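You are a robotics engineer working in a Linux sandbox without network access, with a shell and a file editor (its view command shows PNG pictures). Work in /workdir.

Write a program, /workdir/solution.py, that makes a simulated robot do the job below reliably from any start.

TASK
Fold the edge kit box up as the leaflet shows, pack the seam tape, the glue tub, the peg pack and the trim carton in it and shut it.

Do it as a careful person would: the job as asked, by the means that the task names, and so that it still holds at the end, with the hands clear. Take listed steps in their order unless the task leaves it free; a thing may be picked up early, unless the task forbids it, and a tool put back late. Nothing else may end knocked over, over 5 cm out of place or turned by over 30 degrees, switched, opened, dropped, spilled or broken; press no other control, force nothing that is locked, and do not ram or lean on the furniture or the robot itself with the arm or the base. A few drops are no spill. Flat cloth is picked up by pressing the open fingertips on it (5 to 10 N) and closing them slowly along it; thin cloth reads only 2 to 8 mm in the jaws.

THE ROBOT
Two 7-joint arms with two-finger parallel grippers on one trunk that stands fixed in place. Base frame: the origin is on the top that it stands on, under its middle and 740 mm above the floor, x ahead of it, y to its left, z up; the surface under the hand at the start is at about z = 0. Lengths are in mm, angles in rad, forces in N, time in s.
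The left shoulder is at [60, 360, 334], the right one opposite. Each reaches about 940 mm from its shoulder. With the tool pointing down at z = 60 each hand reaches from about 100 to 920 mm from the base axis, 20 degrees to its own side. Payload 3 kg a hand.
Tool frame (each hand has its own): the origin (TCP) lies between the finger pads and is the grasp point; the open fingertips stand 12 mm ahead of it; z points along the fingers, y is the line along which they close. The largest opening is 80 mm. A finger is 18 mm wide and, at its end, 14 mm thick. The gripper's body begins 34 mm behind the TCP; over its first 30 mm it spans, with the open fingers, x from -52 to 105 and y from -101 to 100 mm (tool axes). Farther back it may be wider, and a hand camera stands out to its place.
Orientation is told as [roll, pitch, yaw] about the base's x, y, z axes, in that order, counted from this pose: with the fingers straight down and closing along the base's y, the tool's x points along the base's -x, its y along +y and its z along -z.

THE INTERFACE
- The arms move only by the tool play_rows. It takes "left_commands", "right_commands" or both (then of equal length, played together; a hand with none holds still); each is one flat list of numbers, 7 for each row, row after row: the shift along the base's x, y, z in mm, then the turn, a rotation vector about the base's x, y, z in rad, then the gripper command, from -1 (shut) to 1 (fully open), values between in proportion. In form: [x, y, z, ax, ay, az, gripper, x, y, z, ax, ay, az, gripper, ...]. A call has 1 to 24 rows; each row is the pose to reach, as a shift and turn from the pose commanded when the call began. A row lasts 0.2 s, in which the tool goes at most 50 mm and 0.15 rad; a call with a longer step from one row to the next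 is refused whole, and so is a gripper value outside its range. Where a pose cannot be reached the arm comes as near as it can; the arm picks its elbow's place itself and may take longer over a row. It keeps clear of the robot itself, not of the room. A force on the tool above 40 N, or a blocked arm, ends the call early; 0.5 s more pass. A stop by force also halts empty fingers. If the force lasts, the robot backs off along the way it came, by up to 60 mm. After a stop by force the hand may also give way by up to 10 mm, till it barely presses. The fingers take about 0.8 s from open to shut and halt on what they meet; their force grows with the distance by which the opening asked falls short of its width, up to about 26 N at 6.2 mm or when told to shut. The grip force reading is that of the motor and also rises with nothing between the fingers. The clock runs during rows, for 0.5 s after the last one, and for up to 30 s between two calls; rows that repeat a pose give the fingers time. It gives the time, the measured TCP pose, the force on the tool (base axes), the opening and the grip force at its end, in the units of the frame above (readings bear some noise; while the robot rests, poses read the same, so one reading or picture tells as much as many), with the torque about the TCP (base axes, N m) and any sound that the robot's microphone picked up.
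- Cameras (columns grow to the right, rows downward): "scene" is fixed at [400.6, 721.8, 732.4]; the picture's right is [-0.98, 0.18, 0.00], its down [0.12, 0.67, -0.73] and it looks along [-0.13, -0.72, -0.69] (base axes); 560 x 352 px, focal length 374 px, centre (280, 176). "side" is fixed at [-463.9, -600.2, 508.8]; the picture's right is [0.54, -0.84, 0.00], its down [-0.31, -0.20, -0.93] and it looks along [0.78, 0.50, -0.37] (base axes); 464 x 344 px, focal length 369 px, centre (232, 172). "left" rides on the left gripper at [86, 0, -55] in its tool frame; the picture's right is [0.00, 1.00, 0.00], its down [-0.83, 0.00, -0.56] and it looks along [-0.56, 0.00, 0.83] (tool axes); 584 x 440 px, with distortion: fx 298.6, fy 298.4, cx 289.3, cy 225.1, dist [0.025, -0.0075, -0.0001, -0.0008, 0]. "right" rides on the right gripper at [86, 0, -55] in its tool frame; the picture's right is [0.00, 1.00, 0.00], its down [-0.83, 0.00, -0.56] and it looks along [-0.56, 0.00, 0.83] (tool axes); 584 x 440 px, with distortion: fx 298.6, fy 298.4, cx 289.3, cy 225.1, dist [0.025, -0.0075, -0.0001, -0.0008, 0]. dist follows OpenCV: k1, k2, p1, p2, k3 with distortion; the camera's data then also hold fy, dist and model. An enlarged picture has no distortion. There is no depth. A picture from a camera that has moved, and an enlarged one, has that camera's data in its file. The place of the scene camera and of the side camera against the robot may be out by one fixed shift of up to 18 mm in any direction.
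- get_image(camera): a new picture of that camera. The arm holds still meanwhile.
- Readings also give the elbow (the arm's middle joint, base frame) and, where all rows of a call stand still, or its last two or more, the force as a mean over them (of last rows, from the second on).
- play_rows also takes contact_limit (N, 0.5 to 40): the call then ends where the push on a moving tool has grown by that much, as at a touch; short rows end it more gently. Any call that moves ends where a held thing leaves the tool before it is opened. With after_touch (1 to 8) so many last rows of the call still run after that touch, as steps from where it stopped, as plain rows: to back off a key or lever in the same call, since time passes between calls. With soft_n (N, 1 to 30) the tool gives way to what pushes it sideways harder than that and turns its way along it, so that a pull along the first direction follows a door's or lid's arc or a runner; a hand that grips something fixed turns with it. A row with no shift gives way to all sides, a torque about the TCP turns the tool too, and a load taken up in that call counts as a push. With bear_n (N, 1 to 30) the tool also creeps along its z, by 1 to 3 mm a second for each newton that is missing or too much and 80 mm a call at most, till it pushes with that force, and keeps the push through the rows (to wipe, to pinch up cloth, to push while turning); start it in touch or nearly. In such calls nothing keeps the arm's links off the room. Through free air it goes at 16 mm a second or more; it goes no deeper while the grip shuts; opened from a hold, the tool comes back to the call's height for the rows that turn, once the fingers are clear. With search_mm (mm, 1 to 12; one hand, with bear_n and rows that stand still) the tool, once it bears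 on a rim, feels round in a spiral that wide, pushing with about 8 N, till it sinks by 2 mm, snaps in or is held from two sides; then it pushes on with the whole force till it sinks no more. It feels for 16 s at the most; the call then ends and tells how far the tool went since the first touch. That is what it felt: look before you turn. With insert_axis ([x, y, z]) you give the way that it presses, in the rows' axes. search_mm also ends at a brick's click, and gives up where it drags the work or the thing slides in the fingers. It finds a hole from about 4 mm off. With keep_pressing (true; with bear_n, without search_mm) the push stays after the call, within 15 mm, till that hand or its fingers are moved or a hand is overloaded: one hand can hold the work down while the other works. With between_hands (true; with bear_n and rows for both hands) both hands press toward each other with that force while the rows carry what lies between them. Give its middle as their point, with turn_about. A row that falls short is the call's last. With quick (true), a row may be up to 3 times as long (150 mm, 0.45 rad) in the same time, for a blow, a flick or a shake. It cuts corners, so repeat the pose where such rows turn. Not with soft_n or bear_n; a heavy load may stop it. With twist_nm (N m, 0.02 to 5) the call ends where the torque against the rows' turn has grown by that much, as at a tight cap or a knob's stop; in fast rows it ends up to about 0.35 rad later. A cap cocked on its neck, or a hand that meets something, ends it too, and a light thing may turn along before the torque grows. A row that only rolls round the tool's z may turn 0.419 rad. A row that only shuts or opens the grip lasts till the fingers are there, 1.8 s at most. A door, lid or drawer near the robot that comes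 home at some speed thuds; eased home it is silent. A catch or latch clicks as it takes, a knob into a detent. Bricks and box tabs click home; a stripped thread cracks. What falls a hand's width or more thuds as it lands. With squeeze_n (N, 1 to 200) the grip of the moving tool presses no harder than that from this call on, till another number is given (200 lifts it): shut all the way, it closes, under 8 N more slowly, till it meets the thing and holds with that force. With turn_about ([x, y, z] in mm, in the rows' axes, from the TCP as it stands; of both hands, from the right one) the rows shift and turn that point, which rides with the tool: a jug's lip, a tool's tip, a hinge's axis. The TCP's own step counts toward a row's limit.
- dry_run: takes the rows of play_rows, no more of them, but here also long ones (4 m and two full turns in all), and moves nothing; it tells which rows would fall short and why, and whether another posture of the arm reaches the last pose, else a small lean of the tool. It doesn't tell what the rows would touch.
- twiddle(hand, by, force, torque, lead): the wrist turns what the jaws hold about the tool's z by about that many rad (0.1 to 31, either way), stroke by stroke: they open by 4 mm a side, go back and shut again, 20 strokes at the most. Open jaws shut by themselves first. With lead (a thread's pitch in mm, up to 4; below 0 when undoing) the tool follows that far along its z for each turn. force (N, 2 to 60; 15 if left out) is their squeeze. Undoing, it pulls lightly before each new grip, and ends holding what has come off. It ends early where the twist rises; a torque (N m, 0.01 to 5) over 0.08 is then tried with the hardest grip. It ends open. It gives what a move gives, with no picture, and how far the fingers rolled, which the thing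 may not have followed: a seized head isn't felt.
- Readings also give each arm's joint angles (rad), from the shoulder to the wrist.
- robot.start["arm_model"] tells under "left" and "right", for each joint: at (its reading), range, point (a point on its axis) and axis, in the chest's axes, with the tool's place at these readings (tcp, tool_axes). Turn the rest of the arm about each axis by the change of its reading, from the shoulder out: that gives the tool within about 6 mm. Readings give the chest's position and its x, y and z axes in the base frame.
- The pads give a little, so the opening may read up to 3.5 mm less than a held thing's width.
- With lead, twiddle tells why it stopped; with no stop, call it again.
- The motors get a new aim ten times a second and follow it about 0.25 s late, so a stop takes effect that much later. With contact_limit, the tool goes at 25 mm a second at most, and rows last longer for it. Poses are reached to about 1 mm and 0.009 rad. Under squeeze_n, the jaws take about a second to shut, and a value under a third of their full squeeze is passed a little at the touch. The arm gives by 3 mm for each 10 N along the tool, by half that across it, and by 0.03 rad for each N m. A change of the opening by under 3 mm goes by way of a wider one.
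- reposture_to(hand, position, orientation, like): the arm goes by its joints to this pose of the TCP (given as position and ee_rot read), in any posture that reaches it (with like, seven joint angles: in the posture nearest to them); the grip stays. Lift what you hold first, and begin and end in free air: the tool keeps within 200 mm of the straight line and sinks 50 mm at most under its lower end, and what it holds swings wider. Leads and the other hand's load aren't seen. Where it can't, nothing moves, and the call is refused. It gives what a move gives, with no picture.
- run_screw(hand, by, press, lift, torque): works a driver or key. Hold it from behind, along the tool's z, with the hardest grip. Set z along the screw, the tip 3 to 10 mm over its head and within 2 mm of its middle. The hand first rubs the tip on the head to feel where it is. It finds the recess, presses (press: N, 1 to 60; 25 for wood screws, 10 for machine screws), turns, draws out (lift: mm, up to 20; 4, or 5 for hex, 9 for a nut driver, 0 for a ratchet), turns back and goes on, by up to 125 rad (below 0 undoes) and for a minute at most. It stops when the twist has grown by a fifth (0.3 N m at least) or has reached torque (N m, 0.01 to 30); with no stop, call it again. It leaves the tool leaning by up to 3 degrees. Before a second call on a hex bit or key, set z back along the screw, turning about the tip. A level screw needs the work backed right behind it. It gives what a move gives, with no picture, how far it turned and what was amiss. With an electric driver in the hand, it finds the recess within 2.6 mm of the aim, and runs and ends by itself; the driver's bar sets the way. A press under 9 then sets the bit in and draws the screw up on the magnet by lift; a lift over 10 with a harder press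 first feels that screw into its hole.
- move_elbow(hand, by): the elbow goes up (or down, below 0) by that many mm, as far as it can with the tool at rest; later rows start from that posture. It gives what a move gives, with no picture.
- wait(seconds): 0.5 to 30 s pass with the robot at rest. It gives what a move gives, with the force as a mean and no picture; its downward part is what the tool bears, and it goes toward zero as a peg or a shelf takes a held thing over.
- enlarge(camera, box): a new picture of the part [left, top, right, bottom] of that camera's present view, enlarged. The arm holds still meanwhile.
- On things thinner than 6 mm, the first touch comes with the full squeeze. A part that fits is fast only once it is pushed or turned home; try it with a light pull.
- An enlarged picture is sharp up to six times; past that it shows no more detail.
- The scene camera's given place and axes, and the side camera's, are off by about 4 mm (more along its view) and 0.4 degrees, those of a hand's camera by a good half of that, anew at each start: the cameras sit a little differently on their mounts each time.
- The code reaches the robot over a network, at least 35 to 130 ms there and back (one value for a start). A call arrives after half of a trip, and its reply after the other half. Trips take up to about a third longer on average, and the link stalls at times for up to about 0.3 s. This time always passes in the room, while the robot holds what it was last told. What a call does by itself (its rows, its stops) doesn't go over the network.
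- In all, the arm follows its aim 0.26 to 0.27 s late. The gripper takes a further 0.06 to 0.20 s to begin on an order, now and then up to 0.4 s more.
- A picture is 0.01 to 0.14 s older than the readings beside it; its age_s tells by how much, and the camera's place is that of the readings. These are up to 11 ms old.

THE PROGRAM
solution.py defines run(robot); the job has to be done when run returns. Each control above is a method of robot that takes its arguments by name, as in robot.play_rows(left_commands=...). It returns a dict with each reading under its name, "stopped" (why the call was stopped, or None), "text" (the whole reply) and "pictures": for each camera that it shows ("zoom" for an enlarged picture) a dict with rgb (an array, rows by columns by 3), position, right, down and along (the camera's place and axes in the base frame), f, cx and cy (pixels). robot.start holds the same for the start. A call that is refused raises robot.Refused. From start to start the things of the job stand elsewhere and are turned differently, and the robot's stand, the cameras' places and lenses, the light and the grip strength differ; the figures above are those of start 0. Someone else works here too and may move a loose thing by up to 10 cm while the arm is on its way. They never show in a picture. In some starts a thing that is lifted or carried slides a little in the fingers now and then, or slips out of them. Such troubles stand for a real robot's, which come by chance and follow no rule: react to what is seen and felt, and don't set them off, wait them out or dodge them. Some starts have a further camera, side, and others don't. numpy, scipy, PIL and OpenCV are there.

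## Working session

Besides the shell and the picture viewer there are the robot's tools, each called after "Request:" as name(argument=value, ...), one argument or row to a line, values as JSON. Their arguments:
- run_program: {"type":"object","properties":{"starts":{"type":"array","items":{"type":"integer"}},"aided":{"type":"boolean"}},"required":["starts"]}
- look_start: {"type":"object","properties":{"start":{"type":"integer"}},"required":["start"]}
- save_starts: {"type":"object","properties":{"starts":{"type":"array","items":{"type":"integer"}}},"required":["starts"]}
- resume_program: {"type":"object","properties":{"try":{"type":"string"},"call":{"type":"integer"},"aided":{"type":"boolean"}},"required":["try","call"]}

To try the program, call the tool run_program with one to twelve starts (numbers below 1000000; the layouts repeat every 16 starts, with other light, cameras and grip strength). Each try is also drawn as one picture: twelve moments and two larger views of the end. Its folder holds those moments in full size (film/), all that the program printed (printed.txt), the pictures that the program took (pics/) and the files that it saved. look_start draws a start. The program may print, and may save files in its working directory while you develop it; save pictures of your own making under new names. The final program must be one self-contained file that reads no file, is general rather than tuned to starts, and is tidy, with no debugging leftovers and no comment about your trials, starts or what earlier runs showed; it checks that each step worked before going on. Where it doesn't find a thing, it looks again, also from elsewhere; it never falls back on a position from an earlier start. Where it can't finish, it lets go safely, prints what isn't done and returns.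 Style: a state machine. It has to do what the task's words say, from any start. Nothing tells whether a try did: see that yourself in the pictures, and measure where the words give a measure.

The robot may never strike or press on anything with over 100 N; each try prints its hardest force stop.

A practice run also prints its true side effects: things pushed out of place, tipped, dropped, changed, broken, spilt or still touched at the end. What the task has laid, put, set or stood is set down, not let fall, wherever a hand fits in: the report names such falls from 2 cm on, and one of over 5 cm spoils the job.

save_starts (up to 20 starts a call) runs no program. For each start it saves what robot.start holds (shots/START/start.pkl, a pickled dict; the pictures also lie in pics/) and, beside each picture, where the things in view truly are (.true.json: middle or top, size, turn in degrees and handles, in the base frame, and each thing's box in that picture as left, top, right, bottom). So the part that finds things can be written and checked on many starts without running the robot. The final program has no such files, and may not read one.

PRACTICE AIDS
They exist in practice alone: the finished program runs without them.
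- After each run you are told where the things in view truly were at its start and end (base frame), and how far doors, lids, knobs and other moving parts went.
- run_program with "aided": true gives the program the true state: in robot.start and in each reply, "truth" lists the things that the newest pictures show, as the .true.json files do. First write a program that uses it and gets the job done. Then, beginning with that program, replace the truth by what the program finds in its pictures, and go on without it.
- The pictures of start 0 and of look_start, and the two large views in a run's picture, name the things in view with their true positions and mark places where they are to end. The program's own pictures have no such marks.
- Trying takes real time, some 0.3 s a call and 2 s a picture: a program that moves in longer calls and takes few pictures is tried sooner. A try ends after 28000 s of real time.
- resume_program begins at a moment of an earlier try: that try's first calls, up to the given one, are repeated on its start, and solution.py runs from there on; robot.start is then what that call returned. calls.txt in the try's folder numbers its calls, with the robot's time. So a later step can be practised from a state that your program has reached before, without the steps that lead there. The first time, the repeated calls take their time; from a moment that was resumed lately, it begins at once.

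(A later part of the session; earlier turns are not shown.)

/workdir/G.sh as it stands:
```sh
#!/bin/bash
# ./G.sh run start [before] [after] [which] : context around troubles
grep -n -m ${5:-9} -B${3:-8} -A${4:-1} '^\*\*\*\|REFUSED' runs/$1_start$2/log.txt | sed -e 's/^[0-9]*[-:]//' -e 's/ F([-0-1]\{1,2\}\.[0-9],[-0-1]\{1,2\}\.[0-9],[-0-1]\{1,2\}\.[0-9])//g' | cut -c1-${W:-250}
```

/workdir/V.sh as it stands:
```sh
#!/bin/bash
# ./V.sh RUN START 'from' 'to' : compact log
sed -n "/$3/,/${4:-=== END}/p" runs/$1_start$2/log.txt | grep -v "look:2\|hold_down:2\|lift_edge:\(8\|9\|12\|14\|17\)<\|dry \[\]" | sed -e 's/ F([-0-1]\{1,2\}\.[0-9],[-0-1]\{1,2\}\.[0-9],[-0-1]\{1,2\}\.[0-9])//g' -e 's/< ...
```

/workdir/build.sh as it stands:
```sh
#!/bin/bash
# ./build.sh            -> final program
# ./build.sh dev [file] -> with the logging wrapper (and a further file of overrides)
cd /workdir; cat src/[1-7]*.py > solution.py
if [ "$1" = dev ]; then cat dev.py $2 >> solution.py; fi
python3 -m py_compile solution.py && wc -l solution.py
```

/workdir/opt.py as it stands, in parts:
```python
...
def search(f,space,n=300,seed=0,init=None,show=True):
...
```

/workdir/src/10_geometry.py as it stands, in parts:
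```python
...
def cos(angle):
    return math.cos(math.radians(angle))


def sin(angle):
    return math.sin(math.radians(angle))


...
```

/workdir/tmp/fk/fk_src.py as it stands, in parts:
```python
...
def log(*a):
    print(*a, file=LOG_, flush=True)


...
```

```bash
cd /workdir && for s in 27 18 28 31; do echo "--- $s"; W=200 ./G.sh 071 $s 4 0 | head -16; done; echo --- 26;  W=200 ./G.sh 071 26 5 0 1
```

```text
--- 27
  SPOT trim carton 1.77 (433.0,-157.0,79.0) moved(1.0,-1.0) err(0.0,1.0) 0 z[0.0, 20.0] tilt0 pic [(47, 'right')]
48 t78 grasp:2<take:9   R(432.9,-156.8,35.5) w60.6 |  
49 t80 grasp:3<take:9   R(433.0,-156.0,20.1) w60.6 |   touch
50 t81 grasp:3<take:9   R(432.9,-155.9,20.1) w60.7 |   touch
*** TROUBLE in clear the table: a finger came down on something beside the trim carton
-
253 t472 roll_front:29<fold_front:4   L(-50.8,92.4,39.4) w0.0 | IW=50 WT=89 (275.4,-22.0,26.7)
254 t474 roll_front:30<fold_front:4   R(54.8,-69.6,9.5) w29.0 | IW=59 FW=89 WT=96 (273.3,-20.7,27.0)
255 t476 lock_front:3<fold_front:9   R(54.5,-78.6,10.4) F(-0.2,-0.6,3.7) w9.1 | IW=108 WT=73 LS=88 (269.1,-13.1,27.4)
256 t477 lock_front:10<fold_front:9   R(54.6,-78.7,10.1) F(-1.6,-0.2,14.2) w9.5 | IW=103 WT=77 (268.9,-13.1,27.3) STOP stopped in row 3 (right hand): the arm was blocked (arm near the other arm); the 
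*** TROUBLE in roll and lock the front wall: a pose is out of reach
--- 18
249 t497 lock_front:6<fold_front:9 wait  R(54.9,-73.8,11.5) F(-0.2,-1.4,2.9) w17.9 | IW=91 WT=76 (271.1,-17.7,27.5)
250 t499 lock_front:6<fold_front:9 wait  R(54.8,-74.4,11.5) F(-0.2,-1.5,3.0) w17.4 | IW=93 WT=75 (270.9,-17.0,27.5)
251 t501 lock_front:6<fold_front:9 wait  R(55.0,-78.5,11.3) F(-0.3,-0.6,3.2) w9.3 | IW=109 WT=71 (268.7,-13.7,27.4)
252 t503 lock_front:10<fold_front:9   R(55.4,-78.5,6.4) F(-4.7,-1.6,22.2) w9.5 | IW=95 WT=86 (268.8,-13.1,27.4) heard: click, click STOP stopped in row 9 (left hand): the arm was blocked (arm near the
*** TROUBLE in roll and lock the front wall: a pose is out of reach
--- 28
238 t476 roll_front:27<fold_front:4   L(-35.1,51.2,3.9) F(0.4,2.9,23.6) w0.3 R(54.7,-72.7,24.0) w37.7 |  (272.8,-17.4,27.3)
239 t478 roll_front:29<fold_front:4   L(-49.9,85.4,40.8) w0.3 |  (272.4,-16.0,27.3)
240 t480 roll_front:30<fold_front:4   R(53.7,-74.9,9.6) w26.8 |  (272.4,-16.0,27.3)
241 t482 lock_front:3<fold_front:9   R(53.1,-77.9,9.6) w2.4 | RFE=90 (271.3,-13.8,27.7)
*** TROUBLE in roll and lock the front wall: the inner wall does not close up to the front wall
-
448 t933 convey:1<carry_in:11   R(60.5,-166.2,39.1) w55.1 |  (318.0,-56.1,-9.3)
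  SPOT seam tape 1.77 (351.3,-232.8,0.0) moved(-1.0,-3.0) err(0.3,-1.8) 0 z[32.0, 51.0] tilt0 inbox(59.5,-168.1) pic [(449, 'right')]
450 t934 convey:1<carry_in:14   R(60.6,-166.6,68.9) w55.1 |  (318.0,-56.1,-9.3)
451 t938 convey:1<stow:5   R(17.4,40.9,69.2) w39.8 |  (318.0,-56.2,-9.3) STOP stopped in row 15 (right hand): the held thing left the tool; the commanded pose is now the measured one
*** TROUBLE in pack the seam tape: stopped in row 15 (right hand): the held thing left the tool; the commanded pose is now the measured one
--- 31
118 t197 carry_blank:8<bring:11   R(-0.1,-83.4,7.6) F(-0.1,0.4,3.1) w79.8 |  (322.4,177.1,14.4)
119 t199 carry_blank:9<bring:11   R(-0.0,-83.2,7.0) F(0.4,0.8,3.3) w57.2 |  (322.0,176.0,14.3)
120 t200 carry_blank:14<bring:11   R(0.2,-83.0,7.1) w57.2 |  (322.0,176.1,14.2)
121 t204 carry_blank:15<bring:11   R(0.2,-90.4,8.2) w41.6 |  (290.2,54.8,2.9) STOP stopped in row 17 (right hand): the held thing left the tool; the commanded pose is now the measured one
*** TROUBLE in fold up the left side: stopped in row 17 (right hand): the held thing left the tool; the commanded pose is now the measured one
-
259 t481 roll_front:27<fold_front:4   L(-36.3,50.0,3.9) F(0.1,0.5,25.6) w0.0 R(53.5,-71.6,24.9) w37.1 |  (273.5,-16.6,27.2)
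260 t483 roll_front:29<fold_front:4   L(-51.8,84.8,39.5) w0.0 |  (272.7,-15.3,27.2)
261 t485 roll_front:30<fold_front:4   R(53.7,-73.8,9.7) w26.7 |  (272.7,-15.3,27.2)
262 t486 lock_front:3<fold_front:9   R(52.9,-77.7,9.7) w2.7 | RFE=91 (271.2,-12.1,27.7)
*** TROUBLE in roll and lock the front wall: the inner wall does not close up to the front wall
--- 26
  SPOT peg pack 1.79 (297.0,-270.0,67.0) moved(1.0,-2.0) err(-1.0,-1.0) 0 z[0.0, 22.0] tilt0 pic [(33, 'right')]
34 t52 grasp:2<take:9   R(298.1,-266.3,35.3) w55.8 |  
35 t54 grasp:3<take:9   R(297.4,-270.1,8.1) w55.8 |  
36 t56 grasp:5<take:9   R(297.4,-270.1,8.1) w40.0 |  
37 t58 convey:1<take:10   R(297.3,-270.8,32.6) w40.0 |   STOP stopped in row 6 (right hand): the arm was blocked (arm near the robot's body); the commanded pose is now the measured one
*** TROUBLE in clear the table: a pose is out of reach
```

```bash
cd /workdir && cat tmp/o3.py | head -70; W=170 ./V.sh 071 28 '=== roll and lock' '=== turn in the back' | head -62
```

```text
TRIES = 4
plain_move_ = Arms.move
def move_(self, hand, *path, **o):
    if o.get('spin') == 5 and len(path) > 8:
        y0 = [x for x in self.robot.start['truth'] if x['name'] == 'box leaflet']
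        y0 = y0[0]['centre'][1] if y0 else D_['job'].bench.leaflet.o[1]
        for k, part in enumerate((path[:5], path[5:8], path[8:10], path[10:])):
            r = plain_move_(self, hand, *part, **o)
            if k == 3 and y0 > 250 or k == 0 and 230 < y0 < 250:
                raise Trouble('FORCED')
        return r
    return plain_move_(self, hand, *path, **o)
Arms.move = move_
=== roll and lock the front wall | call 216 real 544
217 roll_front:16   L(-34,51,74) w0.3 R(-7,-203,70) w80.2 |  (272,-17,27)
219 hold_down:3   L(-34,52,6) w0.3 |  (272,-17,27) touch
220 hold_down:5   L(-34,52,3) F(1,2,18) w0.3 |  (272,-17,27)
225 lift_edge:10   L(-34,51,3) F(1,3,24) w0.3 R(-6,-201,0) w80.2 |  (272,-17,27) touch
229 lift_edge:21   L(-34,51,3) F(0,4,23) w0.3 R(-6,-196,13) F(0,-5,-0) w80.1 | IW=3 WT=3 FW=5 (272,-17,27)
230 lift_edge:21   L(-34,51,3) F(1,4,22) w0.3 R(-6,-191,33) F(-0,-4,0) w80.2 | IW=7 WT=8 FW=11 (272,-17,27)
231 lift_edge:21   L(-34,51,3) F(0,3,24) w0.3 R(-6,-184,51) w80.2 | IW=8 WT=9 FW=20 (272,-17,27)
232 roll_front:23   L(-34,51,3) F(0,4,23) w0.3 R(-6,-123,83) w80.2 | WT=4 FW=4 IW=-2 (272,-17,27)
233 roll_front:23   L(-34,51,3) F(0,3,23) w0.3 R(18,-111,76) w80.2 |  (272,-17,27)
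234 roll_front:23   L(-35,51,3) F(-0,2,22) w0.3 R(54,-97,57) w80.2 |  (272,-17,27)
235 roll_front:23   L(-34,51,3) F(0,3,23) w0.3 R(53,-88,43) w80.2 |  (272,-17,27)
236 roll_front:24   L(-35,51,3) F(0,3,23) w0.3 R(54,-74,43) w50.1 |  (272,-17,27)
237 roll_front:26   L(-35,51,3) F(1,1,23) w0.3 R(54,-73,36) w46.1 |  (272,-17,27)
238 roll_front:27   L(-35,51,3) F(0,2,23) w0.3 R(54,-72,24) w37.7 |  (272,-17,27)
239 roll_front:29   L(-49,85,40) w0.3 |  (272,-16,27)
240 roll_front:30   R(53,-74,9) w26.8 |  (272,-16,27)
241 lock_front:3   R(53,-77,9) w2.4 | RFE=90 (271,-13,27)
*** TROUBLE in roll and lock the front wall: the inner wall does not close up to the front wall
242 let_go:9   R(53,-77,9) w22.6 | RFE=82 (271,-13,27)
243 let_go:14   L(-49,83,43) w0.3 ql(1.79,0.31,-0.69,2.96,-0.52,-0.36,-1.01) qr(0.93,0.39,-0.08,2.60,0.24,0.15,-3.00) |  (271,-13,27) row 2: the arm would meet the other 
244 let_go:14   R(53,-77,51) w22.6 |  (271,-13,27)
245 let_go:15   L(-48,82,108) w0.3 R(53,-77,107) w22.6 |  (271,-13,27)
246 let_go:15   L(120,143,248) w79.6 R(-38,-155,247) w80.1 |  (271,-13,27)
247 let_go:15 reposture_to  L(120,144,247) w79.6 |  (271,-13,27)
  FIT ok 0.2s (271,-14,27) n388 0.96 err(0,-0,-0) LS=87/86 RS=88/86 LFE=81/81 RFE=81/82 FW=2/4 WT=-1/4 IW=8/-2 RBE=-17/-14 LBE=-17/-14
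=== roll and lock the front wall | call 249 real 625
250 roll_front:16   L(-34,51,75) w0.0 R(-6,-204,70) w80.1 |  (271,-13,27)
252 hold_down:3   L(-34,50,6) w0.0 |  (271,-13,27) touch
253 hold_down:5   L(-34,50,4) F(0,3,18) w0.0 |  (271,-13,27)
258 lift_edge:10   L(-34,50,4) F(0,3,23) w0.0 R(-6,-198,1) w80.1 |  (271,-14,27) touch
262 lift_edge:21   L(-34,50,4) F(-0,4,23) w0.0 R(-5,-194,13) F(-0,-4,0) w80.0 | IW=3 WT=10 FW=7 (271,-13,27)
263 lift_edge:21   L(-34,50,4) F(0,4,23) w0.0 R(-5,-188,33) F(1,-2,0) w80.0 | IW=5 WT=12 FW=16 (271,-13,27)
264 lift_edge:21   L(-34,50,4) F(-0,3,22) w0.0 R(-6,-180,51) w80.0 | IW=7 WT=15 FW=22 (271,-13,27)
265 roll_front:23   L(-34,50,4) F(-0,3,22) w0.0 R(-5,-119,83) w80.0 | IW=14 WT=50 FW=39 (271,-14,27)
266 roll_front:23   L(-35,50,4) F(0,3,22) w0.0 R(19,-106,78) F(0,-1,2) w80.0 | IW=11 WT=65 FW=70 LS=83 RFE=86 LFE=86 RS=84 (271,-13,27)
267 roll_front:23   L(-35,50,4) F(-0,1,24) w0.0 R(54,-93,58) F(-2,-0,1) w80.0 | RFE=96 IW=10 FW=89 LFE=98 (271,-13,27)
268 roll_front:23   L(-35,50,4) F(0,0,26) w0.0 R(54,-86,46) F(-0,-5,10) w79.7 | RFE=98 WT=63 FW=91 IW=31 LS=85 RS=85 LFE=100 (271,-13,27)
269 roll_front:24   L(-35,50,4) F(0,0,24) w0.0 R(55,-74,45) F(1,-0,3) w50.1 | RFE=92 WT=79 IW=24 FW=88 LS=88 RS=88 LFE=92 (271,-13,27)
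270 roll_front:26   L(-35,50,4) F(-0,0,25) w0.0 R(54,-72,38) F(-0,1,4) w46.2 | WT=91 FW=90 LS=89 RS=89 (271,-13,27)
271 roll_front:27   L(-35,50,4) F(-0,0,24) w0.0 R(54,-70,26) F(0,2,3) w36.3 | RFE=90 IW=41 WT=97 FW=88 LFE=90 (271,-13,27)
272 roll_front:29   L(-50,86,40) w0.0 R(55,-68,26) F(-0,1,3) w36.5 | IW=40 (272,-15,27)
273 roll_front:30   R(56,-70,10) F(-0,-0,3) w27.0 | IW=59 (270,-16,27)
274 lock_front:3   R(55,-78,11) F(-0,-1,3) w8.8 | FW=90 IW=107 WT=73 RS=88 LS=88 (266,-9,27)
275 lock_front:10   R(57,-78,6) F(-6,-1,25) w9.5 | IW=94 WT=86 (266,-8,27) heard: click, click
276 lock_front:14   R(56,-78,6) w28.5 | IW=92 (266,-8,27)
277 lock_front:15   R(56,-78,57) w28.5 |  (266,-8,28)
278 lock_front:16   R(56,-78,57) w0.0 |  (266,-8,28)
279 lock_front:17   R(31,-76,60) w0.0 |  (266,-8,28)
280 lock_front:18   R(31,-76,52) w0.0 |  (266,-8,28) touch
281 lock_front:20   R(31,-76,52) F(-3,-0,9) w0.0 |  (266,-8,27)
282 lock_front:20   R(31,-75,52) F(-6,-1,18) w0.0 |  (267,-8,28)
283 lock_front:20   R(31,-75,51) F(-7,-0,27) w0.0 | WT=90 IW=89 (267,-8,28)
284 lock_front:23   R(30,-135,74) w0.0 | FW=89 RFE=90 LFE=90 (267,-10,27)
285 lock_front:24   R(31,-135,108) w0.0 |  (267,-10,27)
286 lock_front:24   R(-35,-160,247) w79.6 |  (267,-11,27)
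287 lock_front:24 reposture_to  R(-36,-160,248) w79.6 |  (267,-11,27)
  FIT ok 0.1s (268,-11,27) n342 0.95 err(-0,-0,-0) RBE=-17/-14 LBE=-17/-14
=== turn in the back ears | call 292 real 738
```

```bash
cd /workdir && cat > tmp/edge.py <<'EOF'
import sys,re,math
import numpy as np
h=lambda a:np.array([math.cos(math.radians(a)),math.sin(math.radians(a))])
for a in sys.argv[1:]:
    K={'FW':0,'WT':0,'IW':0}; on=False; out=[]
    for l in open(f'/workdir/runs/{a}/log.txt'):
        if l.startswith('=== roll'): on=True; out.append('\n  ')
        elif l.startswith('==='): on=False
        for k in K:
            m=re.search(rf' {k}=(-?\d+)(?![/\d])',l)
            if m: K[k]=int(m[1])
        if on and ('lift_edge:21' in l or 'roll_front:23' in l):
            m=re.search(r'R\((.*?),(.*?),(.*?)\)( F\((.*?)\))?',l)
            e=np.array([-81.5,1.5])+49*h(180-K['FW'])+6.9*h(180-K['FW']-K['WT'])+49.8*h(180-sum(K.values()))
            out.append(f"[{K['FW']},{K['WT']},{K['IW']} dz{e[1]-float(m[3]):.1f} dy{e[0]-float(m[2])-8.5:.1f}]")
    print(a,*out)
EOF
python3 tmp/edge.py 071_start{21,24,29,26,27,18,28,31}
```

```text
071_start21 
   [5,4,3 dz2.7 dy2.0] [12,8,7 dz2.6 dy2.7] [21,10,9 dz2.0 dy3.9] [31,58,14 dz-1.3 dy2.5] [57,78,11 dz-1.8 dy40.6] [72,84,9 dz6.9 dy47.1] [80,93,11 dz3.0 dy46.7] 
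   [82,82,8 dz7.0 dy52.5] [87,90,8 dz2.5 dy52.6]
071_start24 
   [5,3,3 dz3.0 dy1.6] [12,8,7 dz3.5 dy3.1] [20,9,8 dz-0.1 dy2.2] [30,58,14 dz-0.9 dy2.3] [57,77,12 dz-1.5 dy40.5] [74,81,9 dz7.2 dy48.6] [81,90,11 dz4.2 dy47.9]
071_start29 
   [5,3,3 dz3.3 dy2.3] [11,8,7 dz2.6 dy2.7] [20,10,9 dz2.3 dy3.5] [30,58,14 dz-0.6 dy2.7] [56,79,11 dz-1.8 dy40.6] [70,84,9 dz6.9 dy45.0] [76,94,11 dz4.3 dy44.5]
071_start26 
   [5,4,3 dz3.1 dy1.9] [11,8,7 dz1.4 dy2.5] [20,10,9 dz1.8 dy4.1] [3,-1,-1 dz-78.2 dy-71.1] 
   [9,2,1 dz8.4 dy1.9] [16,6,6 dz8.4 dy3.1] [23,8,7 dz3.8 dy3.1] [33,55,14 dz0.7 dy2.5] 
   [10,44,8 dz45.3 dy11.9] [22,37,4 dz36.5 dy6.8] [25,40,5 dz23.0 dy5.7] [58,50,9 dz11.8 dy9.2] 
   [82,52,7 dz9.9 dy55.4] [91,52,42 dz2.4 dy56.9]
071_start27 
   [5,4,3 dz3.6 dy1.8] [12,8,7 dz3.2 dy2.5] [21,9,8 dz1.3 dy2.8] [31,57,14 dz-0.9 dy2.7] [57,77,11 dz-1.5 dy40.6] [73,83,9 dz7.1 dy47.0] [80,94,11 dz2.3 dy46.5] 
  
071_start18 
   [5,4,3 dz2.1 dy1.9] [12,8,7 dz2.7 dy2.8] [20,10,8 dz0.5 dy2.7] [31,56,14 dz-1.5 dy1.6] [58,76,11 dz-1.3 dy40.4] [75,81,9 dz6.6 dy48.8] [82,91,11 dz2.9 dy47.8] 
  
071_start28 
   [5,3,3 dz2.3 dy1.8] [11,8,7 dz1.7 dy2.2] [20,9,8 dz0.2 dy2.3] [4,4,-2 dz-72.1 dy-72.2] [4,4,-2 dz-65.6 dy-83.9] [4,4,-2 dz-45.9 dy-97.9] [4,4,-2 dz-31.9 dy-106.6] 
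   [7,10,3 dz12.6 dy2.6] [16,12,5 dz12.0 dy3.4] [22,15,7 dz7.1 dy3.5] [39,50,14 dz4.2 dy2.8] [70,65,11 dz1.7 dy46.1] [89,65,10 dz8.9 dy56.4] [91,63,31 dz2.3 dy53.0]
071_start31 
   [5,3,3 dz1.4 dy1.9] [12,8,7 dz2.7 dy3.0] [20,9,8 dz-0.2 dy2.8] [3,-1,-1 dz-79.2 dy-72.0] [3,-1,-1 dz-72.2 dy-84.3] [3,-1,-1 dz-52.7 dy-99.1] [3,-1,-1 dz-37.6 dy-107.5] 
   [9,2,1 dz6.7 dy1.7] [16,6,6 dz7.1 dy2.6] [24,8,7 dz4.6 dy2.8] [35,52,14 dz1.5 dy1.4] [61,73,10 dz0.8 dy42.2] [80,74,9 dz9.1 dy51.6] [88,86,12 dz1.5 dy52.0]
```

```bash
cd /workdir && cat Q.py | head -30; python3 Q.py 071 27 251 257; python3 Q.py 071 18 241 253 | sed -n '1,4p;$p'; python3 Q.py 071 28 271 276; cat tmp/d5.py
```

```text
"""Q.py RUN START [from] [to] : joint angles and arm gaps per call"""
import sys; sys.path.insert(0,'/workdir')
import numpy as np, armsim
a=int(sys.argv[3]) if len(sys.argv)>3 else 0; b=int(sys.argv[4]) if len(sys.argv)>4 else 9999; lim=float(sys.argv[5]) if len(sys.argv)>5 else 999
for l in open(f'/workdir/runs/{sys.argv[1]}_start{sys.argv[2]}/joints.txt'):
    w=l.split(); n=int(w[0]); q=np.array(w[2:],float)
    if a<=n<=b:
        g=armsim.gap(q[:7],q[7:])
        if g[0]<lim: print(n,w[1],f'{g[0]:.0f}',*g[1:],np.round(q[:7],1),np.round(q[7:],1))
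251 roll_front:26<fold_front:4 36 l67 bulge [ 1.1  0.4  0.   2.8  0.  -0.4 -1.6] [ 0.8  0.3 -0.   2.6  0.4  0.3 -3.2]
252 roll_front:27<fold_front:4 20 l67 bulge [ 1.1  0.4  0.   2.8  0.  -0.4 -1.6] [ 1.   0.3 -0.2  2.6  0.3  0.2 -3. ]
253 roll_front:29<fold_front:4 44 hand bulge [ 1.2  0.3  0.   3.   0.1 -0.4 -1.5] [ 1.   0.3 -0.1  2.6  0.3  0.2 -3. ]
254 roll_front:30<fold_front:4 32 hand bulge [ 1.2  0.3  0.   3.   0.1 -0.4 -1.5] [ 0.9  0.4 -0.1  2.6  0.2  0.2 -3. ]
255 lock_front:3<fold_front:9 33 hand bulge [ 1.2  0.3  0.   3.   0.1 -0.4 -1.5] [ 0.9  0.4 -0.1  2.6  0.2  0.2 -3. ]
256 lock_front:10<fold_front:9 32 hand bulge [ 1.2  0.3  0.   3.   0.1 -0.4 -1.5] [ 0.9  0.4 -0.1  2.6  0.2  0.2 -3. ]
257 let_go:9<recover:1 32 hand bulge [ 1.2  0.3  0.   3.   0.1 -0.4 -1.5] [ 0.9  0.4 -0.1  2.6  0.2  0.2 -3. ]
241 roll_front:26<fold_front:4 35 l67 bulge [ 1.2  0.4 -0.   2.8  0.  -0.4 -1.5] [ 0.8  0.3  0.   2.6  0.4  0.3 -3.2]
242 roll_front:27<fold_front:4 23 l67 bulge [ 1.2  0.4 -0.   2.8  0.  -0.4 -1.5] [ 1.   0.3 -0.1  2.6  0.2  0.2 -3. ]
243 roll_front:29<fold_front:4 44 hand bulge [ 1.2  0.3 -0.   3.   0.1 -0.3 -1.5] [ 1.   0.3 -0.1  2.6  0.2  0.2 -3. ]
244 roll_front:30<fold_front:4 41 hand bulge [ 1.2  0.3 -0.   3.   0.1 -0.3 -1.5] [ 0.9  0.4 -0.1  2.6  0.1  0.2 -2.9]
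253 let_go:9<recover:1 30 hand bulge [ 1.2  0.3 -0.   3.   0.1 -0.3 -1.5] [ 0.9  0.4 -0.1  2.6  0.1  0.1 -2.9]
271 roll_front:27<fold_front:4 27 l67 bulge [ 1.2  0.4 -0.   2.8  0.  -0.4 -1.5] [ 0.9  0.3 -0.1  2.6  0.2  0.2 -3. ]
272 roll_front:29<fold_front:4 46 hand bulge [ 1.3  0.2 -0.   3.   0.1 -0.3 -1.5] [ 0.9  0.3 -0.1  2.6  0.2  0.2 -3. ]
273 roll_front:30<fold_front:4 32 hand bulge [ 1.3  0.2 -0.   3.   0.1 -0.3 -1.5] [ 0.9  0.4 -0.1  2.6  0.2  0.2 -3. ]
274 lock_front:3<fold_front:9 33 hand bulge [ 1.3  0.2 -0.   3.   0.1 -0.3 -1.5] [ 0.9  0.4 -0.1  2.6  0.2  0.2 -3. ]
275 lock_front:10<fold_front:9 29 hand bulge [ 1.3  0.2 -0.   3.   0.1 -0.3 -1.5] [ 0.9  0.4 -0.   2.6  0.1  0.1 -2.9]
276 lock_front:14<fold_front:9 29 hand bulge [ 1.3  0.2 -0.   3.   0.1 -0.3 -1.5] [ 0.9  0.4 -0.   2.6  0.1  0.1 -2.9]
"""d5.py 'from state' 'stop state' 'old' 'new1' 'new2' ... : posture figures for source variants"""
import re,sys,os,glob,multiprocessing as mp; sys.path.insert(0,'/workdir')
FROM,STOP,OLD=sys.argv[1:4]
def one(new):
    G={'__name__':'x'}
    t=open('/workdir/fake2.py').read().split("if __name__")[0].replace("open('fk_src.py','w').write(src)","assert OLD_ in src; src=src.replace(OLD_,NEW_)")
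    G.update(OLD_=OLD,NEW_=new); exec(t,G)
    import numpy as np, armsim
    from kin import ARM
    r=G['Fake2'](int(os.environ.get('N',10))); r.wall=664; r.show=0; rows=[]
    G['STOP_AT_']=STOP
    for n in('tour',): setattr(G['Bench'],n,lambda s:s.arms.home())
    G['Packer'].clear_table=lambda s:None
    def note(s=r):
        if (G['D_']['job'].state==FROM or rows) and (rows or re.match(os.environ.get('AT',''),s.at)):
            P={h:G['Pose'](*ARM[h].fk(s.q[h])[:2]) for h in('left','right')}
            d=min(G['hand_sdf_'](G['HP_']@P[h].R.T+P[h].p,P[o]) for h,o in(('left','right'),('right','left')))
            LF=G['D_']['job'].bench.leaflet; x,y,z=LF.local(G['HP_']@P['left'].R.T+P['left'].p).T; lf=np.maximum(np.maximum(np.abs(y)-210,(np.abs(x)-96*(1-z/265))*0.94),z-265).min(); s.lf=min(getattr(s,'lf',999),lf); s.lz=min(getattr(s,'lz',999),z.min())
            rows.append((s.at,armsim.gap(s.q['left'],s.q['right']),s.q['left'].copy(),s.q['right'].copy(),d,min(G['shoulder_room'](h,P[h]) for h in ['left'])))
    r.note=note; G['run'](r)
    a=min(rows,key=lambda x:x[1][0]); b=min(rows,key=lambda x:x[4][0]); L=np.array([x[2] for x in rows]); R=np.array([x[3] for x in rows])
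    m=lambda h,Q:np.minimum(Q-ARM[h].rng[:,0],ARM[h].rng[:,1]-Q).min(0)
    import itertools
    if os.environ.get('STEPS'):
        for at,g in itertools.groupby(rows,lambda x:x[0]):
            g=list(g); w=min(g,key=lambda x:x[1][0])
            if w[1][0]<int(os.environ['STEPS']): print('    ',new[-14:],at.split('<')[0],f'{w[1][0]:.0f}',*w[1][1:],f'h{min(x[4][0] for x in g):.0f}',np.round(w[2],1),np.round(w[3],1))
    if os.environ.get('STEPS'): print([(v[2],round(v[0])) for k,v in r.marks.items() if k[1]=='reach'])
    return f'{new[-46:]:46} arms {a[1][0]:.0f} {a[0].split("<")[0]} hands {b[4][0]:.0f} {b[4][1]} {b[0].split("<")[0]} | L q6 {L[:,5].min():.2f} q3 {abs(L[:,2]).max():.2f} lim{m("left",L).argmin()+1} {m("left",L).min():.2f} room {min(x[5] for x in rows):.0f} | R q6 {R[:,5].min():.2f} lim{m("right",R).argmin()+1} {m("right",R).min():.2f} err {max([-v[0] for k,v in r.marks.items() if k[1]=="reach"] or [0]):.0f} leaf {r.lf:.0f} low {r.lz:.0f}'
if __name__=='__main__':
    with mp.Pool(os.cpu_count(),maxtasksperchild=1) as p:
        for l in p.imap(one,[OLD]+sys.argv[4:]): print(l,flush=True)
```

```bash
cd /workdir && grep -n "View\|view\|casts\|find_box\|fit_item\|spot\|look_in" fake2.py fake.py | head -30; ./build.sh dev tmp/o1.py; cat tmp/o1.py; STEPS=70 AT=roll_front timeout 900 python3 tmp/d5.py 'roll and lock the front wall' 'turn in the back ears' "for by in ((0, 3, 20), (-15, 35, 45))], step=15)" "for by in ((0, 3, 20), (-15, 35, 45))], step=15); arms.travel(left=ASIDE['left'])" "for by in ((0, 3, 20), (-15, 35, 45), (40, 130, 70))], step=15)" "for by in ((0, 3, 20), (-10, 35, 45), (20, 100, 45))], step=15)" 2>&1 | cut -c1-220 | grep -v "roll_front:\(1\|23\|24\)\|lift_edge\|hold_down"
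```

```text
fake2.py:90:def find_box(self,views): self.folds={**self.folds,**self.hoped}; self.hoped={}; return True
fake2.py:91:Bench.survey=survey; Bench.find_box=find_box; Bench.view=lambda self,h:None; Packer.spot=lambda self,*a:True; Packer.holds=lambda s:bool(s.held); Bench.find_items=lambda *a:None
1985 solution.py
TRIES = 4
     ASIDE['left']) roll_front:26 33 l67 bulge h31 [ 1.2  0.4 -0.1  2.8 -0.  -0.4 -1.5] [ 0.9  0.3 -0.1  2.6  0.5  0.3 -3.2]
     ASIDE['left']) roll_front:27 17 l67 bulge h20 [ 1.2  0.4 -0.1  2.8 -0.  -0.4 -1.5] [ 1.1  0.3 -0.2  2.6  0.3  0.2 -3.1]
     ASIDE['left']) roll_front:29 17 l67 bulge h21 [ 1.2  0.4 -0.1  2.9 -0.  -0.4 -1.5] [ 1.1  0.3 -0.2  2.6  0.3  0.2 -3.1]
[('look:2<fold_front_ear:6', -40)]
r by in ((0, 3, 20), (-15, 35, 45))], step=15) arms 17 roll_front:29 hands 20 cam roll_front:27 | L q6 -0.39 q3 0.50 lim4 0.01 room -0 | R q6 -0.04 lim4 0.09 err 40 leaf 119 low 23
))], step=15); arms.travel(left=ASIDE['left']) arms 17 roll_front:29 hands 20 cam roll_front:27 | L q6 -0.39 q3 0.68 lim4 0.01 room 4 | R q6 -0.04 lim4 0.09 err 40 leaf 56 low 23
     5))], step=15) roll_front:26 33 l67 bulge h31 [ 1.2  0.4 -0.1  2.8 -0.  -0.4 -1.5] [ 0.9  0.3 -0.1  2.6  0.5  0.3 -3.2]
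     5))], step=15) roll_front:27 17 l67 bulge h20 [ 1.2  0.4 -0.1  2.8 -0.  -0.4 -1.5] [ 1.1  0.3 -0.2  2.6  0.3  0.2 -3.1]
     5))], step=15) roll_front:29 17 l67 bulge h21 [ 1.2  0.4 -0.1  2.9 -0.  -0.4 -1.5] [ 1.1  0.3 -0.2  2.6  0.3  0.2 -3.1]
     5))], step=15) roll_front:30 18 hand bulge h55 [ 1.3  0.2 -0.1  3.   0.  -0.3 -1.5] [ 1.   0.4 -0.1  2.6  0.4  0.2 -3.1]
     5))], step=15) lock_front:3 18 hand bulge h55 [ 1.3  0.2 -0.1  3.   0.  -0.3 -1.5] [ 1.   0.4 -0.1  2.6  0.4  0.2 -3.1]
     5))], step=15) lock_front:10 18 hand bulge h55 [ 1.3  0.2 -0.1  3.   0.  -0.3 -1.5] [ 1.   0.4 -0.1  2.6  0.4  0.2 -3.1]
     5))], step=15) lock_front:14 18 hand bulge h55 [ 1.3  0.2 -0.1  3.   0.  -0.3 -1.5] [ 1.   0.4 -0.1  2.6  0.4  0.2 -3.1]
     5))], step=15) lock_front:15 38 hand bulge h55 [ 1.3  0.2 -0.1  3.   0.  -0.3 -1.5] [ 1.1  0.3 -0.2  2.6  0.3  0.2 -3. ]
     5))], step=15) lock_front:16 61 l67 bulge h55 [ 1.3  0.2 -0.1  3.   0.  -0.3 -1.5] [ 1.1  0.2 -0.3  2.6  0.2  0.3 -3. ]
     5))], step=15) lock_front:17 61 l67 bulge h33 [ 1.3  0.2 -0.1  3.   0.  -0.3 -1.5] [ 1.2  0.2 -0.3  2.7  0.2  0.3 -2.9]
     5))], step=15) lock_front:18 58 l67 bulge h33 [ 1.3  0.2 -0.1  3.   0.  -0.3 -1.5] [ 1.1  0.2 -0.3  2.7  0.2  0.2 -3. ]
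     5))], step=15) lock_front:20 58 l67 bulge h33 [ 1.3  0.2 -0.1  3.   0.  -0.3 -1.5] [ 1.1  0.2 -0.3  2.7  0.2  0.2 -3. ]
     5))], step=15) lock_front:23 69 l67 bulge h37 [ 1.3  0.2 -0.1  3.   0.  -0.3 -1.5] [ 1.2  0.2 -0.3  2.7  0.2  0.3 -2.9]
[('look:2<fold_front_ear:6', -40)]
     0))], step=15) roll_front:26 33 l67 bulge h31 [ 1.2  0.4 -0.1  2.8 -0.  -0.4 -1.5] [ 0.9  0.3 -0.1  2.6  0.5  0.3 -3.2]
     0))], step=15) roll_front:27 17 l67 bulge h20 [ 1.2  0.4 -0.1  2.8 -0.  -0.4 -1.5] [ 1.1  0.3 -0.2  2.6  0.3  0.2 -3.1]
     0))], step=15) roll_front:29 17 l67 bulge h21 [ 1.2  0.4 -0.1  2.9 -0.  -0.4 -1.5] [ 1.1  0.3 -0.2  2.6  0.3  0.2 -3.1]
     0))], step=15) roll_front:30 59 hand bulge h53 [-0.4  0.5  1.7  3.   1.4 -0.5 -2.9] [ 1.   0.4 -0.1  2.6  0.4  0.2 -3.1]
     0))], step=15) lock_front:3 59 hand bulge h57 [-0.4  0.5  1.7  3.   1.4 -0.5 -2.9] [ 1.   0.4 -0.1  2.6  0.4  0.2 -3.1]
     0))], step=15) lock_front:10 59 hand bulge h57 [-0.4  0.5  1.7  3.   1.4 -0.5 -2.9] [ 1.   0.4 -0.1  2.6  0.4  0.2 -3.1]
     0))], step=15) lock_front:14 59 hand bulge h57 [-0.4  0.5  1.7  3.   1.4 -0.5 -2.9] [ 1.   0.4 -0.1  2.6  0.4  0.2 -3.1]
[('look:2<fold_front_ear:6', -40), ('roll_front:29<fold_front:4', -23), ('look:2<fold_front:12', -241)]
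 20), (-15, 35, 45), (40, 130, 70))], step=15) arms 17 roll_front:29 hands 20 cam roll_front:27 | L q6 -0.56 q3 2.24 lim4 0.00 room -69 | R q6 -0.04 lim4 0.09 err 241 leaf 108 low 23
     5))], step=15) roll_front:26 33 l67 bulge h31 [ 1.2  0.4 -0.1  2.8 -0.  -0.4 -1.5] [ 0.9  0.3 -0.1  2.6  0.5  0.3 -3.2]
     5))], step=15) roll_front:27 17 l67 bulge h20 [ 1.2  0.4 -0.1  2.8 -0.  -0.4 -1.5] [ 1.1  0.3 -0.2  2.6  0.3  0.2 -3.1]
     5))], step=15) roll_front:29 17 l67 bulge h21 [ 1.2  0.4 -0.1  2.9 -0.  -0.4 -1.5] [ 1.1  0.3 -0.2  2.6  0.3  0.2 -3.1]
     5))], step=15) roll_front:30 50 hand bulge h39 [ 0.   0.5  1.2  3.   1.  -0.5 -2.5] [ 1.   0.4 -0.1  2.6  0.4  0.2 -3.1]
     5))], step=15) lock_front:3 50 hand bulge h39 [ 0.   0.5  1.2  3.   1.  -0.5 -2.5] [ 1.   0.4 -0.1  2.6  0.4  0.2 -3.1]
     5))], step=15) lock_front:10 50 hand bulge h39 [ 0.   0.5  1.2  3.   1.  -0.5 -2.5] [ 1.   0.4 -0.1  2.6  0.4  0.2 -3.1]
     5))], step=15) lock_front:14 50 hand bulge h39 [ 0.   0.5  1.2  3.   1.  -0.5 -2.5] [ 1.   0.4 -0.1  2.6  0.4  0.2 -3.1]
     5))], step=15) lock_front:15 67 hand bulge h39 [ 0.   0.5  1.2  3.   1.  -0.5 -2.5] [ 1.1  0.3 -0.2  2.6  0.3  0.2 -3. ]
[('look:2<fold_front_ear:6', -40), ('roll_front:29<fold_front:4', -12), ('look:2<fold_front:12', -8)]
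 20), (-10, 35, 45), (20, 100, 45))], step=15) arms 17 roll_front:29 hands 20 cam roll_front:27 | L q6 -0.55 q3 1.62 lim4 0.00 room -45 | R q6 -0.04 lim4 0.09 err 40 leaf 119 low 23
```

```bash
cd /workdir && grep -v "dry \[\]" runs/071_start16/log.txt | sed -n '1,76p' | grep "SPOT\|leaflet\|TROUBLE\|release\|STOP\|dry" | cut -c1-200; grep -h "thing\|moved\|at start\|at the end" runs/071_start16/printed.txt | head
```

```text
  leaflet (584.0,84.0,-9.0) wall 720.0 seam tape(192.0,-188.0,0.0) glue tub(264.0,-280.0,0.0) peg pack(84.0,-236.0,-90.0) trim carton(404.0,-228.0,-30.0)
  SPOT trim carton 1.57 (406.0,-227.0,-33.0) moved(2.0,1.0) err(0.0,0.0) -1 z[0.0, 20.0] tilt0 pic [(19, 'right')]
27 t45 release:1<set_down:9   R(372.0,-371.9,7.8) w61.4 |  
  SPOT trim carton 1.45 (372.0,-371.0,-89.0) moved(0.0,1.0) err(0.0,0.0) 1 z[0.0, 20.0] tilt0 pic [(29, 'right')]
  SPOT glue tub 1.70 (266.0,-281.0,0.0) moved(2.0,-1.0) err(0.0,0.0) 0 z[0.0, 23.0] tilt0 pic [(34, 'right')]
42 t69 release:1<set_down:9   R(348.4,-245.1,7.7) w65.6 |  
  SPOT glue tub 1.70 (348.0,-244.0,0.0) moved(0.0,0.0) err(0.0,1.0) 0 z[0.0, 23.0] tilt0 pic [(44, 'right')]
  SPOT glue tub 1.71 (348.0,-245.0,0.0) moved(0.0,-1.0) err(0.0,0.0) 0 z[0.0, 23.0] tilt0 pic [(50, 'right')]
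58 t98 release:1<set_down:9   R(455.2,-380.9,7.6) w66.2 |  
  SPOT glue tub 1.41 (455.0,-380.0,0.0) moved(-1.0,0.0) err(0.0,1.0) 0 z[0.0, 23.0] tilt0 pic [(60, 'right')]
  SPOT seam tape 1.81 (191.0,-188.0,0.0) moved(-1.0,0.0) err(0.0,1.0) 0 z[0.0, 19.0] tilt0 pic [(65, 'right')]
73 t124 release:1<set_down:9   R(304.6,-168.3,8.3) w69.6 |  
  SPOT seam tape 1.80 (304.0,-167.0,0.0) moved(0.0,1.0) err(-1.0,0.0) 0 z[0.0, 19.0] tilt0 pic [(75, 'right')]
  SPOT seam tape 1.86 (304.0,-166.0,0.0) moved(0.0,1.0) err(-1.0,1.0) 0 z[0.0, 19.0] tilt0 pic [(81, 'right')]
```

View /workdir/runs/071_start16/film.png

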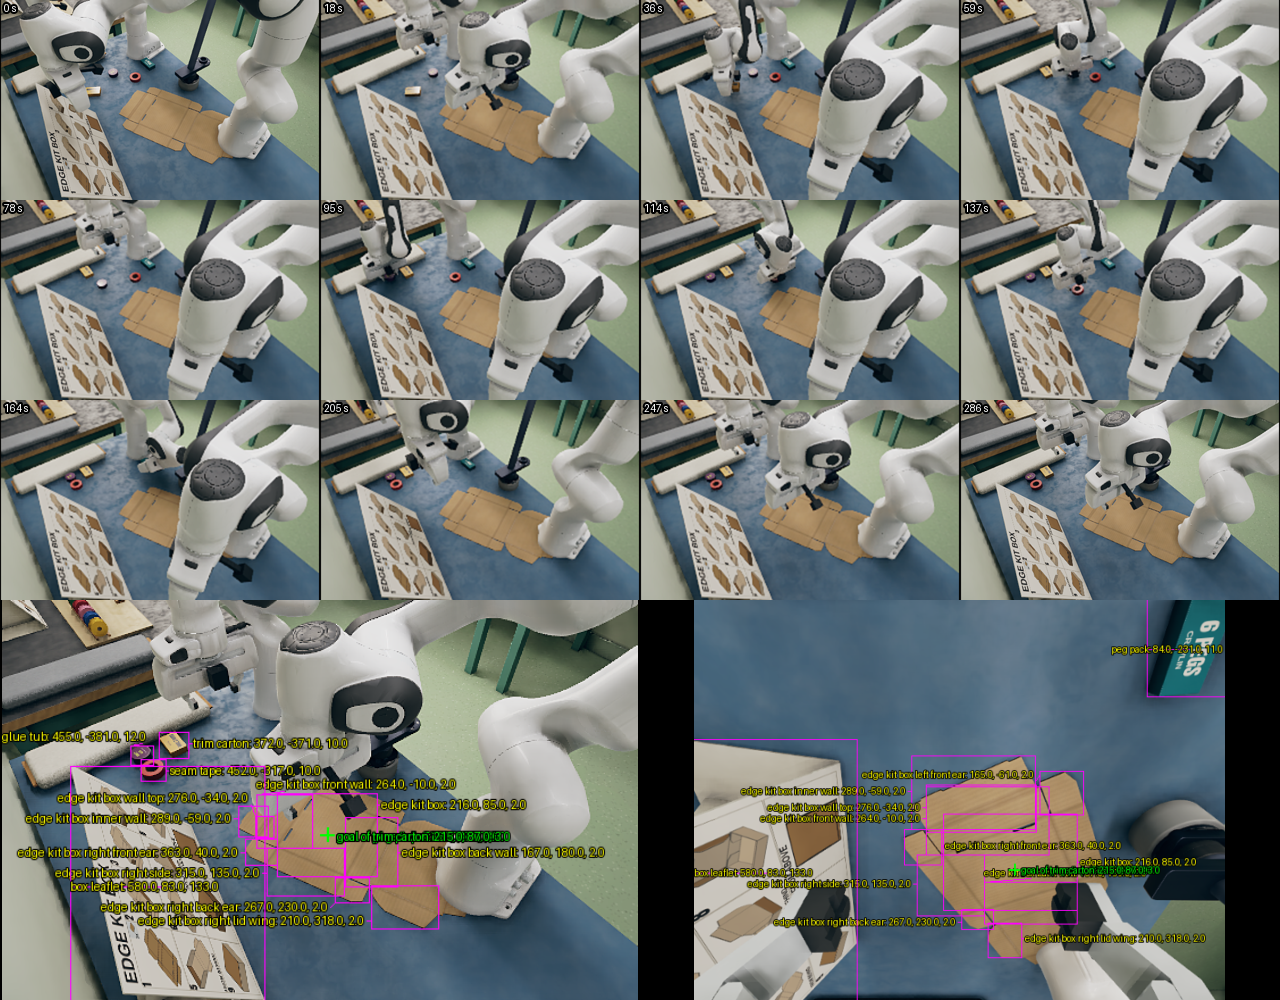

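```bash
cd /workdir && sed -n '/^9[0-9] /,/^115 /p' runs/071_start16/log.txt | cut -c1-330 | grep -v "dry \[\]" | head -24;  python3 Q.py 071 16 98 113 | cut -c1-150; grep -A14 "SPOT peg pack.*(8[0-9]" runs/069_start0/log.txt | head -16 | cut -c1-170; python3 -c "
import cv2,glob
a=cv2.imread(glob.glob('runs/071_start16/film/08*')[0]); print(a.shape); h,w=a.shape[:2]; a=a[:h*2//3,w//5:w*4//5]
b=cv2.imread('runs/071_start16/pics/000_side.png') if glob.glob('runs/071_start16/pics/000_side.png') else cv2.imread('start0/pics/000_side.png')
a=cv2.resize(a,None,fx=520/a.shape[0],fy=520/a.shape[0],interpolation=cv2.INTER_CUBIC); b=cv2.resize(b,None,fx=520/b.shape[0],fy=520/b.shape[0])
cv2.imwrite('tmp/v.png',cv2.hconcat([a,b]))"
```

```text
90 t155 set_down:11<park:6   R(451.2,-316.1,116.7) w69.7 |  
  SPOT seam tape 1.82 (452.0,-316.0,0.0) moved(0.0,0.0) err(0.0,1.0) 0 z[0.0, 19.0] tilt0 pic [(91, 'right')]
92 t157 withdraw:1<set_down:13   R(364.1,-315.6,186.9) w69.7 |  
93 can_follow:3<get_at:9 dry [('right hand would fall short', "row 9, 10 (row 9: the arm would meet the robot's body; short by 26.0 mm and 0.0 rad; no clear posture reaches the last pose from here; it does with the tool tur")]
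94 can_follow:3<get_at:9 dry [('right hand would fall short', "row 9, 10 (row 9: the arm would meet the robot's body; short by 4.0 mm and 0.0 rad; another posture of the arm reaches the last pose)")]
95 can_follow:3<get_at:9 dry [('right hand would fall short', "row 8, 9, 10 (row 8: the arm would meet the robot's body; short by 12.0 mm and 0.0 rad; no clear posture reaches the last pose from here; it does with the tool ")]
98 t162 take:3<fetch:2   R(83.2,-187.4,97.3) w55.7 |  
  SPOT peg pack 1.55 (82.0,-235.0,-87.0) moved(-2.0,1.0) err(-1.0,0.0) 1 z[0.0, 22.0] tilt0 pic [(99, 'right')]
100 t164 grasp:2<take:9   R(80.6,-217.3,41.0) w55.7 |  
101 t166 grasp:3<take:9   R(82.3,-237.5,12.7) w55.7 |  
102 t168 grasp:5<take:9   R(82.3,-237.4,12.7) w39.8 |  
103 t170 convey:1<take:10   R(81.6,-237.9,44.6) F(5.2,0.5,-3.4) w39.8 |  
104 t174 convey:1<set_down:4   R(311.8,-179.2,44.4) w39.8 |  
105 t175 lower:2<set_down:5   R(311.7,-179.3,33.4) w39.8 |   touch
106 t176 lower:2<set_down:5   R(311.4,-179.2,31.4) w39.8 |   touch
107 t178 convey:1<set_down:6   R(311.5,-179.2,44.5) w39.8 |  
108 t181 convey:1<set_down:4   R(83.4,-239.3,45.2) F(5.6,1.4,-2.0) w39.8 |  
109 t182 lower:2<set_down:5   R(82.8,-239.4,45.3) F(0.4,0.7,-0.9) w39.8 |   touch
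110 t183 lower:2<set_down:5   R(81.9,-238.1,37.9) F(-0.3,-1.1,-0.4) w39.8 |   touch
111 t184 lower:2<set_down:5   R(81.8,-238.0,36.1) w39.8 |   touch
112 t186 convey:1<set_down:6   R(83.5,-238.2,44.0) F(1.2,0.9,-1.6) w39.8 |  
113 t186 put_aside:4<fetch:8   R(83.7,-238.2,43.2) F(3.6,0.5,-3.0) w39.8 |   touch
114 t188 release:1<put_aside:5   R(-263.7,-228.6,43.0) w47.8 |  (215.4,85.2,26.9)
115 t190 fetch:9<get_at:12   R(83.4,-237.8,113.8) w47.8 |  
98 take:3<fetch:2 236 up l7 [ 0.2 -0.7 -0.4  2.7 -0.2  1.1 -1. ] [ 0.3  0.1  1.1  2.8 -0.2  1.2  0.1]
100 grasp:2<take:9 280 up l7 [ 0.2 -0.7 -0.4  2.7 -0.2  1.1 -1. ] [ 0.5  0.4  0.9  2.8 -0.5  1.1  0.3]
101 grasp:3<take:9 309 up l7 [ 0.2 -0.7 -0.4  2.7 -0.2  1.1 -1. ] [ 0.5  0.5  0.7  2.8 -0.6  1.   0.4]
102 grasp:5<take:9 309 up l7 [ 0.2 -0.7 -0.4  2.7 -0.2  1.1 -1. ] [ 0.5  0.5  0.7  2.8 -0.6  1.   0.4]
103 convey:1<take:10 299 up l7 [ 0.2 -0.7 -0.4  2.7 -0.2  1.1 -1. ] [ 0.4  0.4  0.9  2.9 -0.5  1.   0.3]
104 convey:1<set_down:4 318 up l7 [ 0.2 -0.7 -0.4  2.7 -0.2  1.1 -1. ] [ 0.3  0.5  0.6  2.5 -0.8  1.3 -0. ]
105 lower:2<set_down:5 322 up l7 [ 0.2 -0.7 -0.4  2.7 -0.2  1.1 -1. ] [ 0.3  0.5  0.6  2.4 -0.8  1.3 -0. ]
106 lower:2<set_down:5 321 up l7 [ 0.2 -0.7 -0.4  2.7 -0.2  1.1 -1. ] [ 0.3  0.5  0.6  2.4 -0.8  1.3 -0. ]
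107 convey:1<set_down:6 318 up l7 [ 0.2 -0.7 -0.4  2.7 -0.2  1.1 -1. ] [ 0.3  0.5  0.6  2.5 -0.8  1.3 -0. ]
108 convey:1<set_down:4 300 up l7 [ 0.2 -0.7 -0.4  2.7 -0.2  1.1 -1. ] [ 0.4  0.3  0.9  2.9 -0.5  1.   0.3]
109 lower:2<set_down:5 300 up l7 [ 0.2 -0.7 -0.4  2.7 -0.2  1.1 -1. ] [ 0.4  0.4  0.9  2.9 -0.5  1.   0.3]
110 lower:2<set_down:5 301 up l7 [ 0.2 -0.7 -0.4  2.7 -0.2  1.1 -1. ] [ 0.5  0.4  0.9  2.9 -0.5  1.   0.3]
111 lower:2<set_down:5 302 up l7 [ 0.2 -0.7 -0.4  2.7 -0.2  1.1 -1. ] [ 0.5  0.4  0.9  2.9 -0.5  1.   0.3]
112 convey:1<set_down:6 300 up l7 [ 0.2 -0.7 -0.4  2.7 -0.2  1.1 -1. ] [ 0.4  0.4  0.9  2.9 -0.5  1.   0.3]
113 put_aside:4<fetch:8 300 up l7 [ 0.2 -0.7 -0.4  2.7 -0.2  1.1 -1. ] [ 0.4  0.4  0.9  2.9 -0.5  1.   0.3]
  SPOT peg pack 1.50 (82.0,-236.0,-88.0) moved(-2.0,0.0) err(-1.0,-1.0) 0 z[0.0, 22.0] tilt0 pic [(99, 'right')]
100 t164 grasp:2<take:9   R(81.2,-218.6,41.6) w56.3 |  
101 t167 grasp:3<take:9   R(82.4,-239.5,13.2) w56.3 |  
102 t169 grasp:5<take:9   R(82.4,-239.4,13.2) w39.7 |  
103 t170 convey:1<take:10   R(83.0,-239.5,45.3) F(2.9,-0.1,-1.6) w39.7 |  
104 t174 convey:1<set_down:4   R(312.3,-179.6,45.9) w39.7 |  
105 t176 lower:2<set_down:5   R(311.9,-178.9,34.4) w39.7 |   touch
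106 t177 lower:2<set_down:5   R(312.1,-178.7,29.8) w39.7 |   touch
107 t178 lower:2<set_down:5   R(312.3,-179.6,27.0) w39.7 |   touch
108 t179 lower:2<set_down:5   R(312.1,-179.4,25.2) w39.7 |   touch
109 t180 release:1<set_down:9   R(312.1,-179.4,25.2) w55.7 |  
110 t183 set_down:11<fetch:6   R(310.5,-128.5,99.1) w55.7 |  
  SPOT peg pack 1.77 (311.0,-172.0,-88.0) moved(-1.0,4.0) err(-1.0,-1.0) 0 z[0.0, 22.0] tilt0 pic [(111, 'right')]
112 t185 withdraw:1<set_down:13   R(310.4,-127.7,168.8) w55.7 |  
113 t188 fetch:9<get_at:12   R(310.2,-170.8,247.8) F(0.6,1.0,-0.2) w79.7 |  
(400, 640, 3)
```

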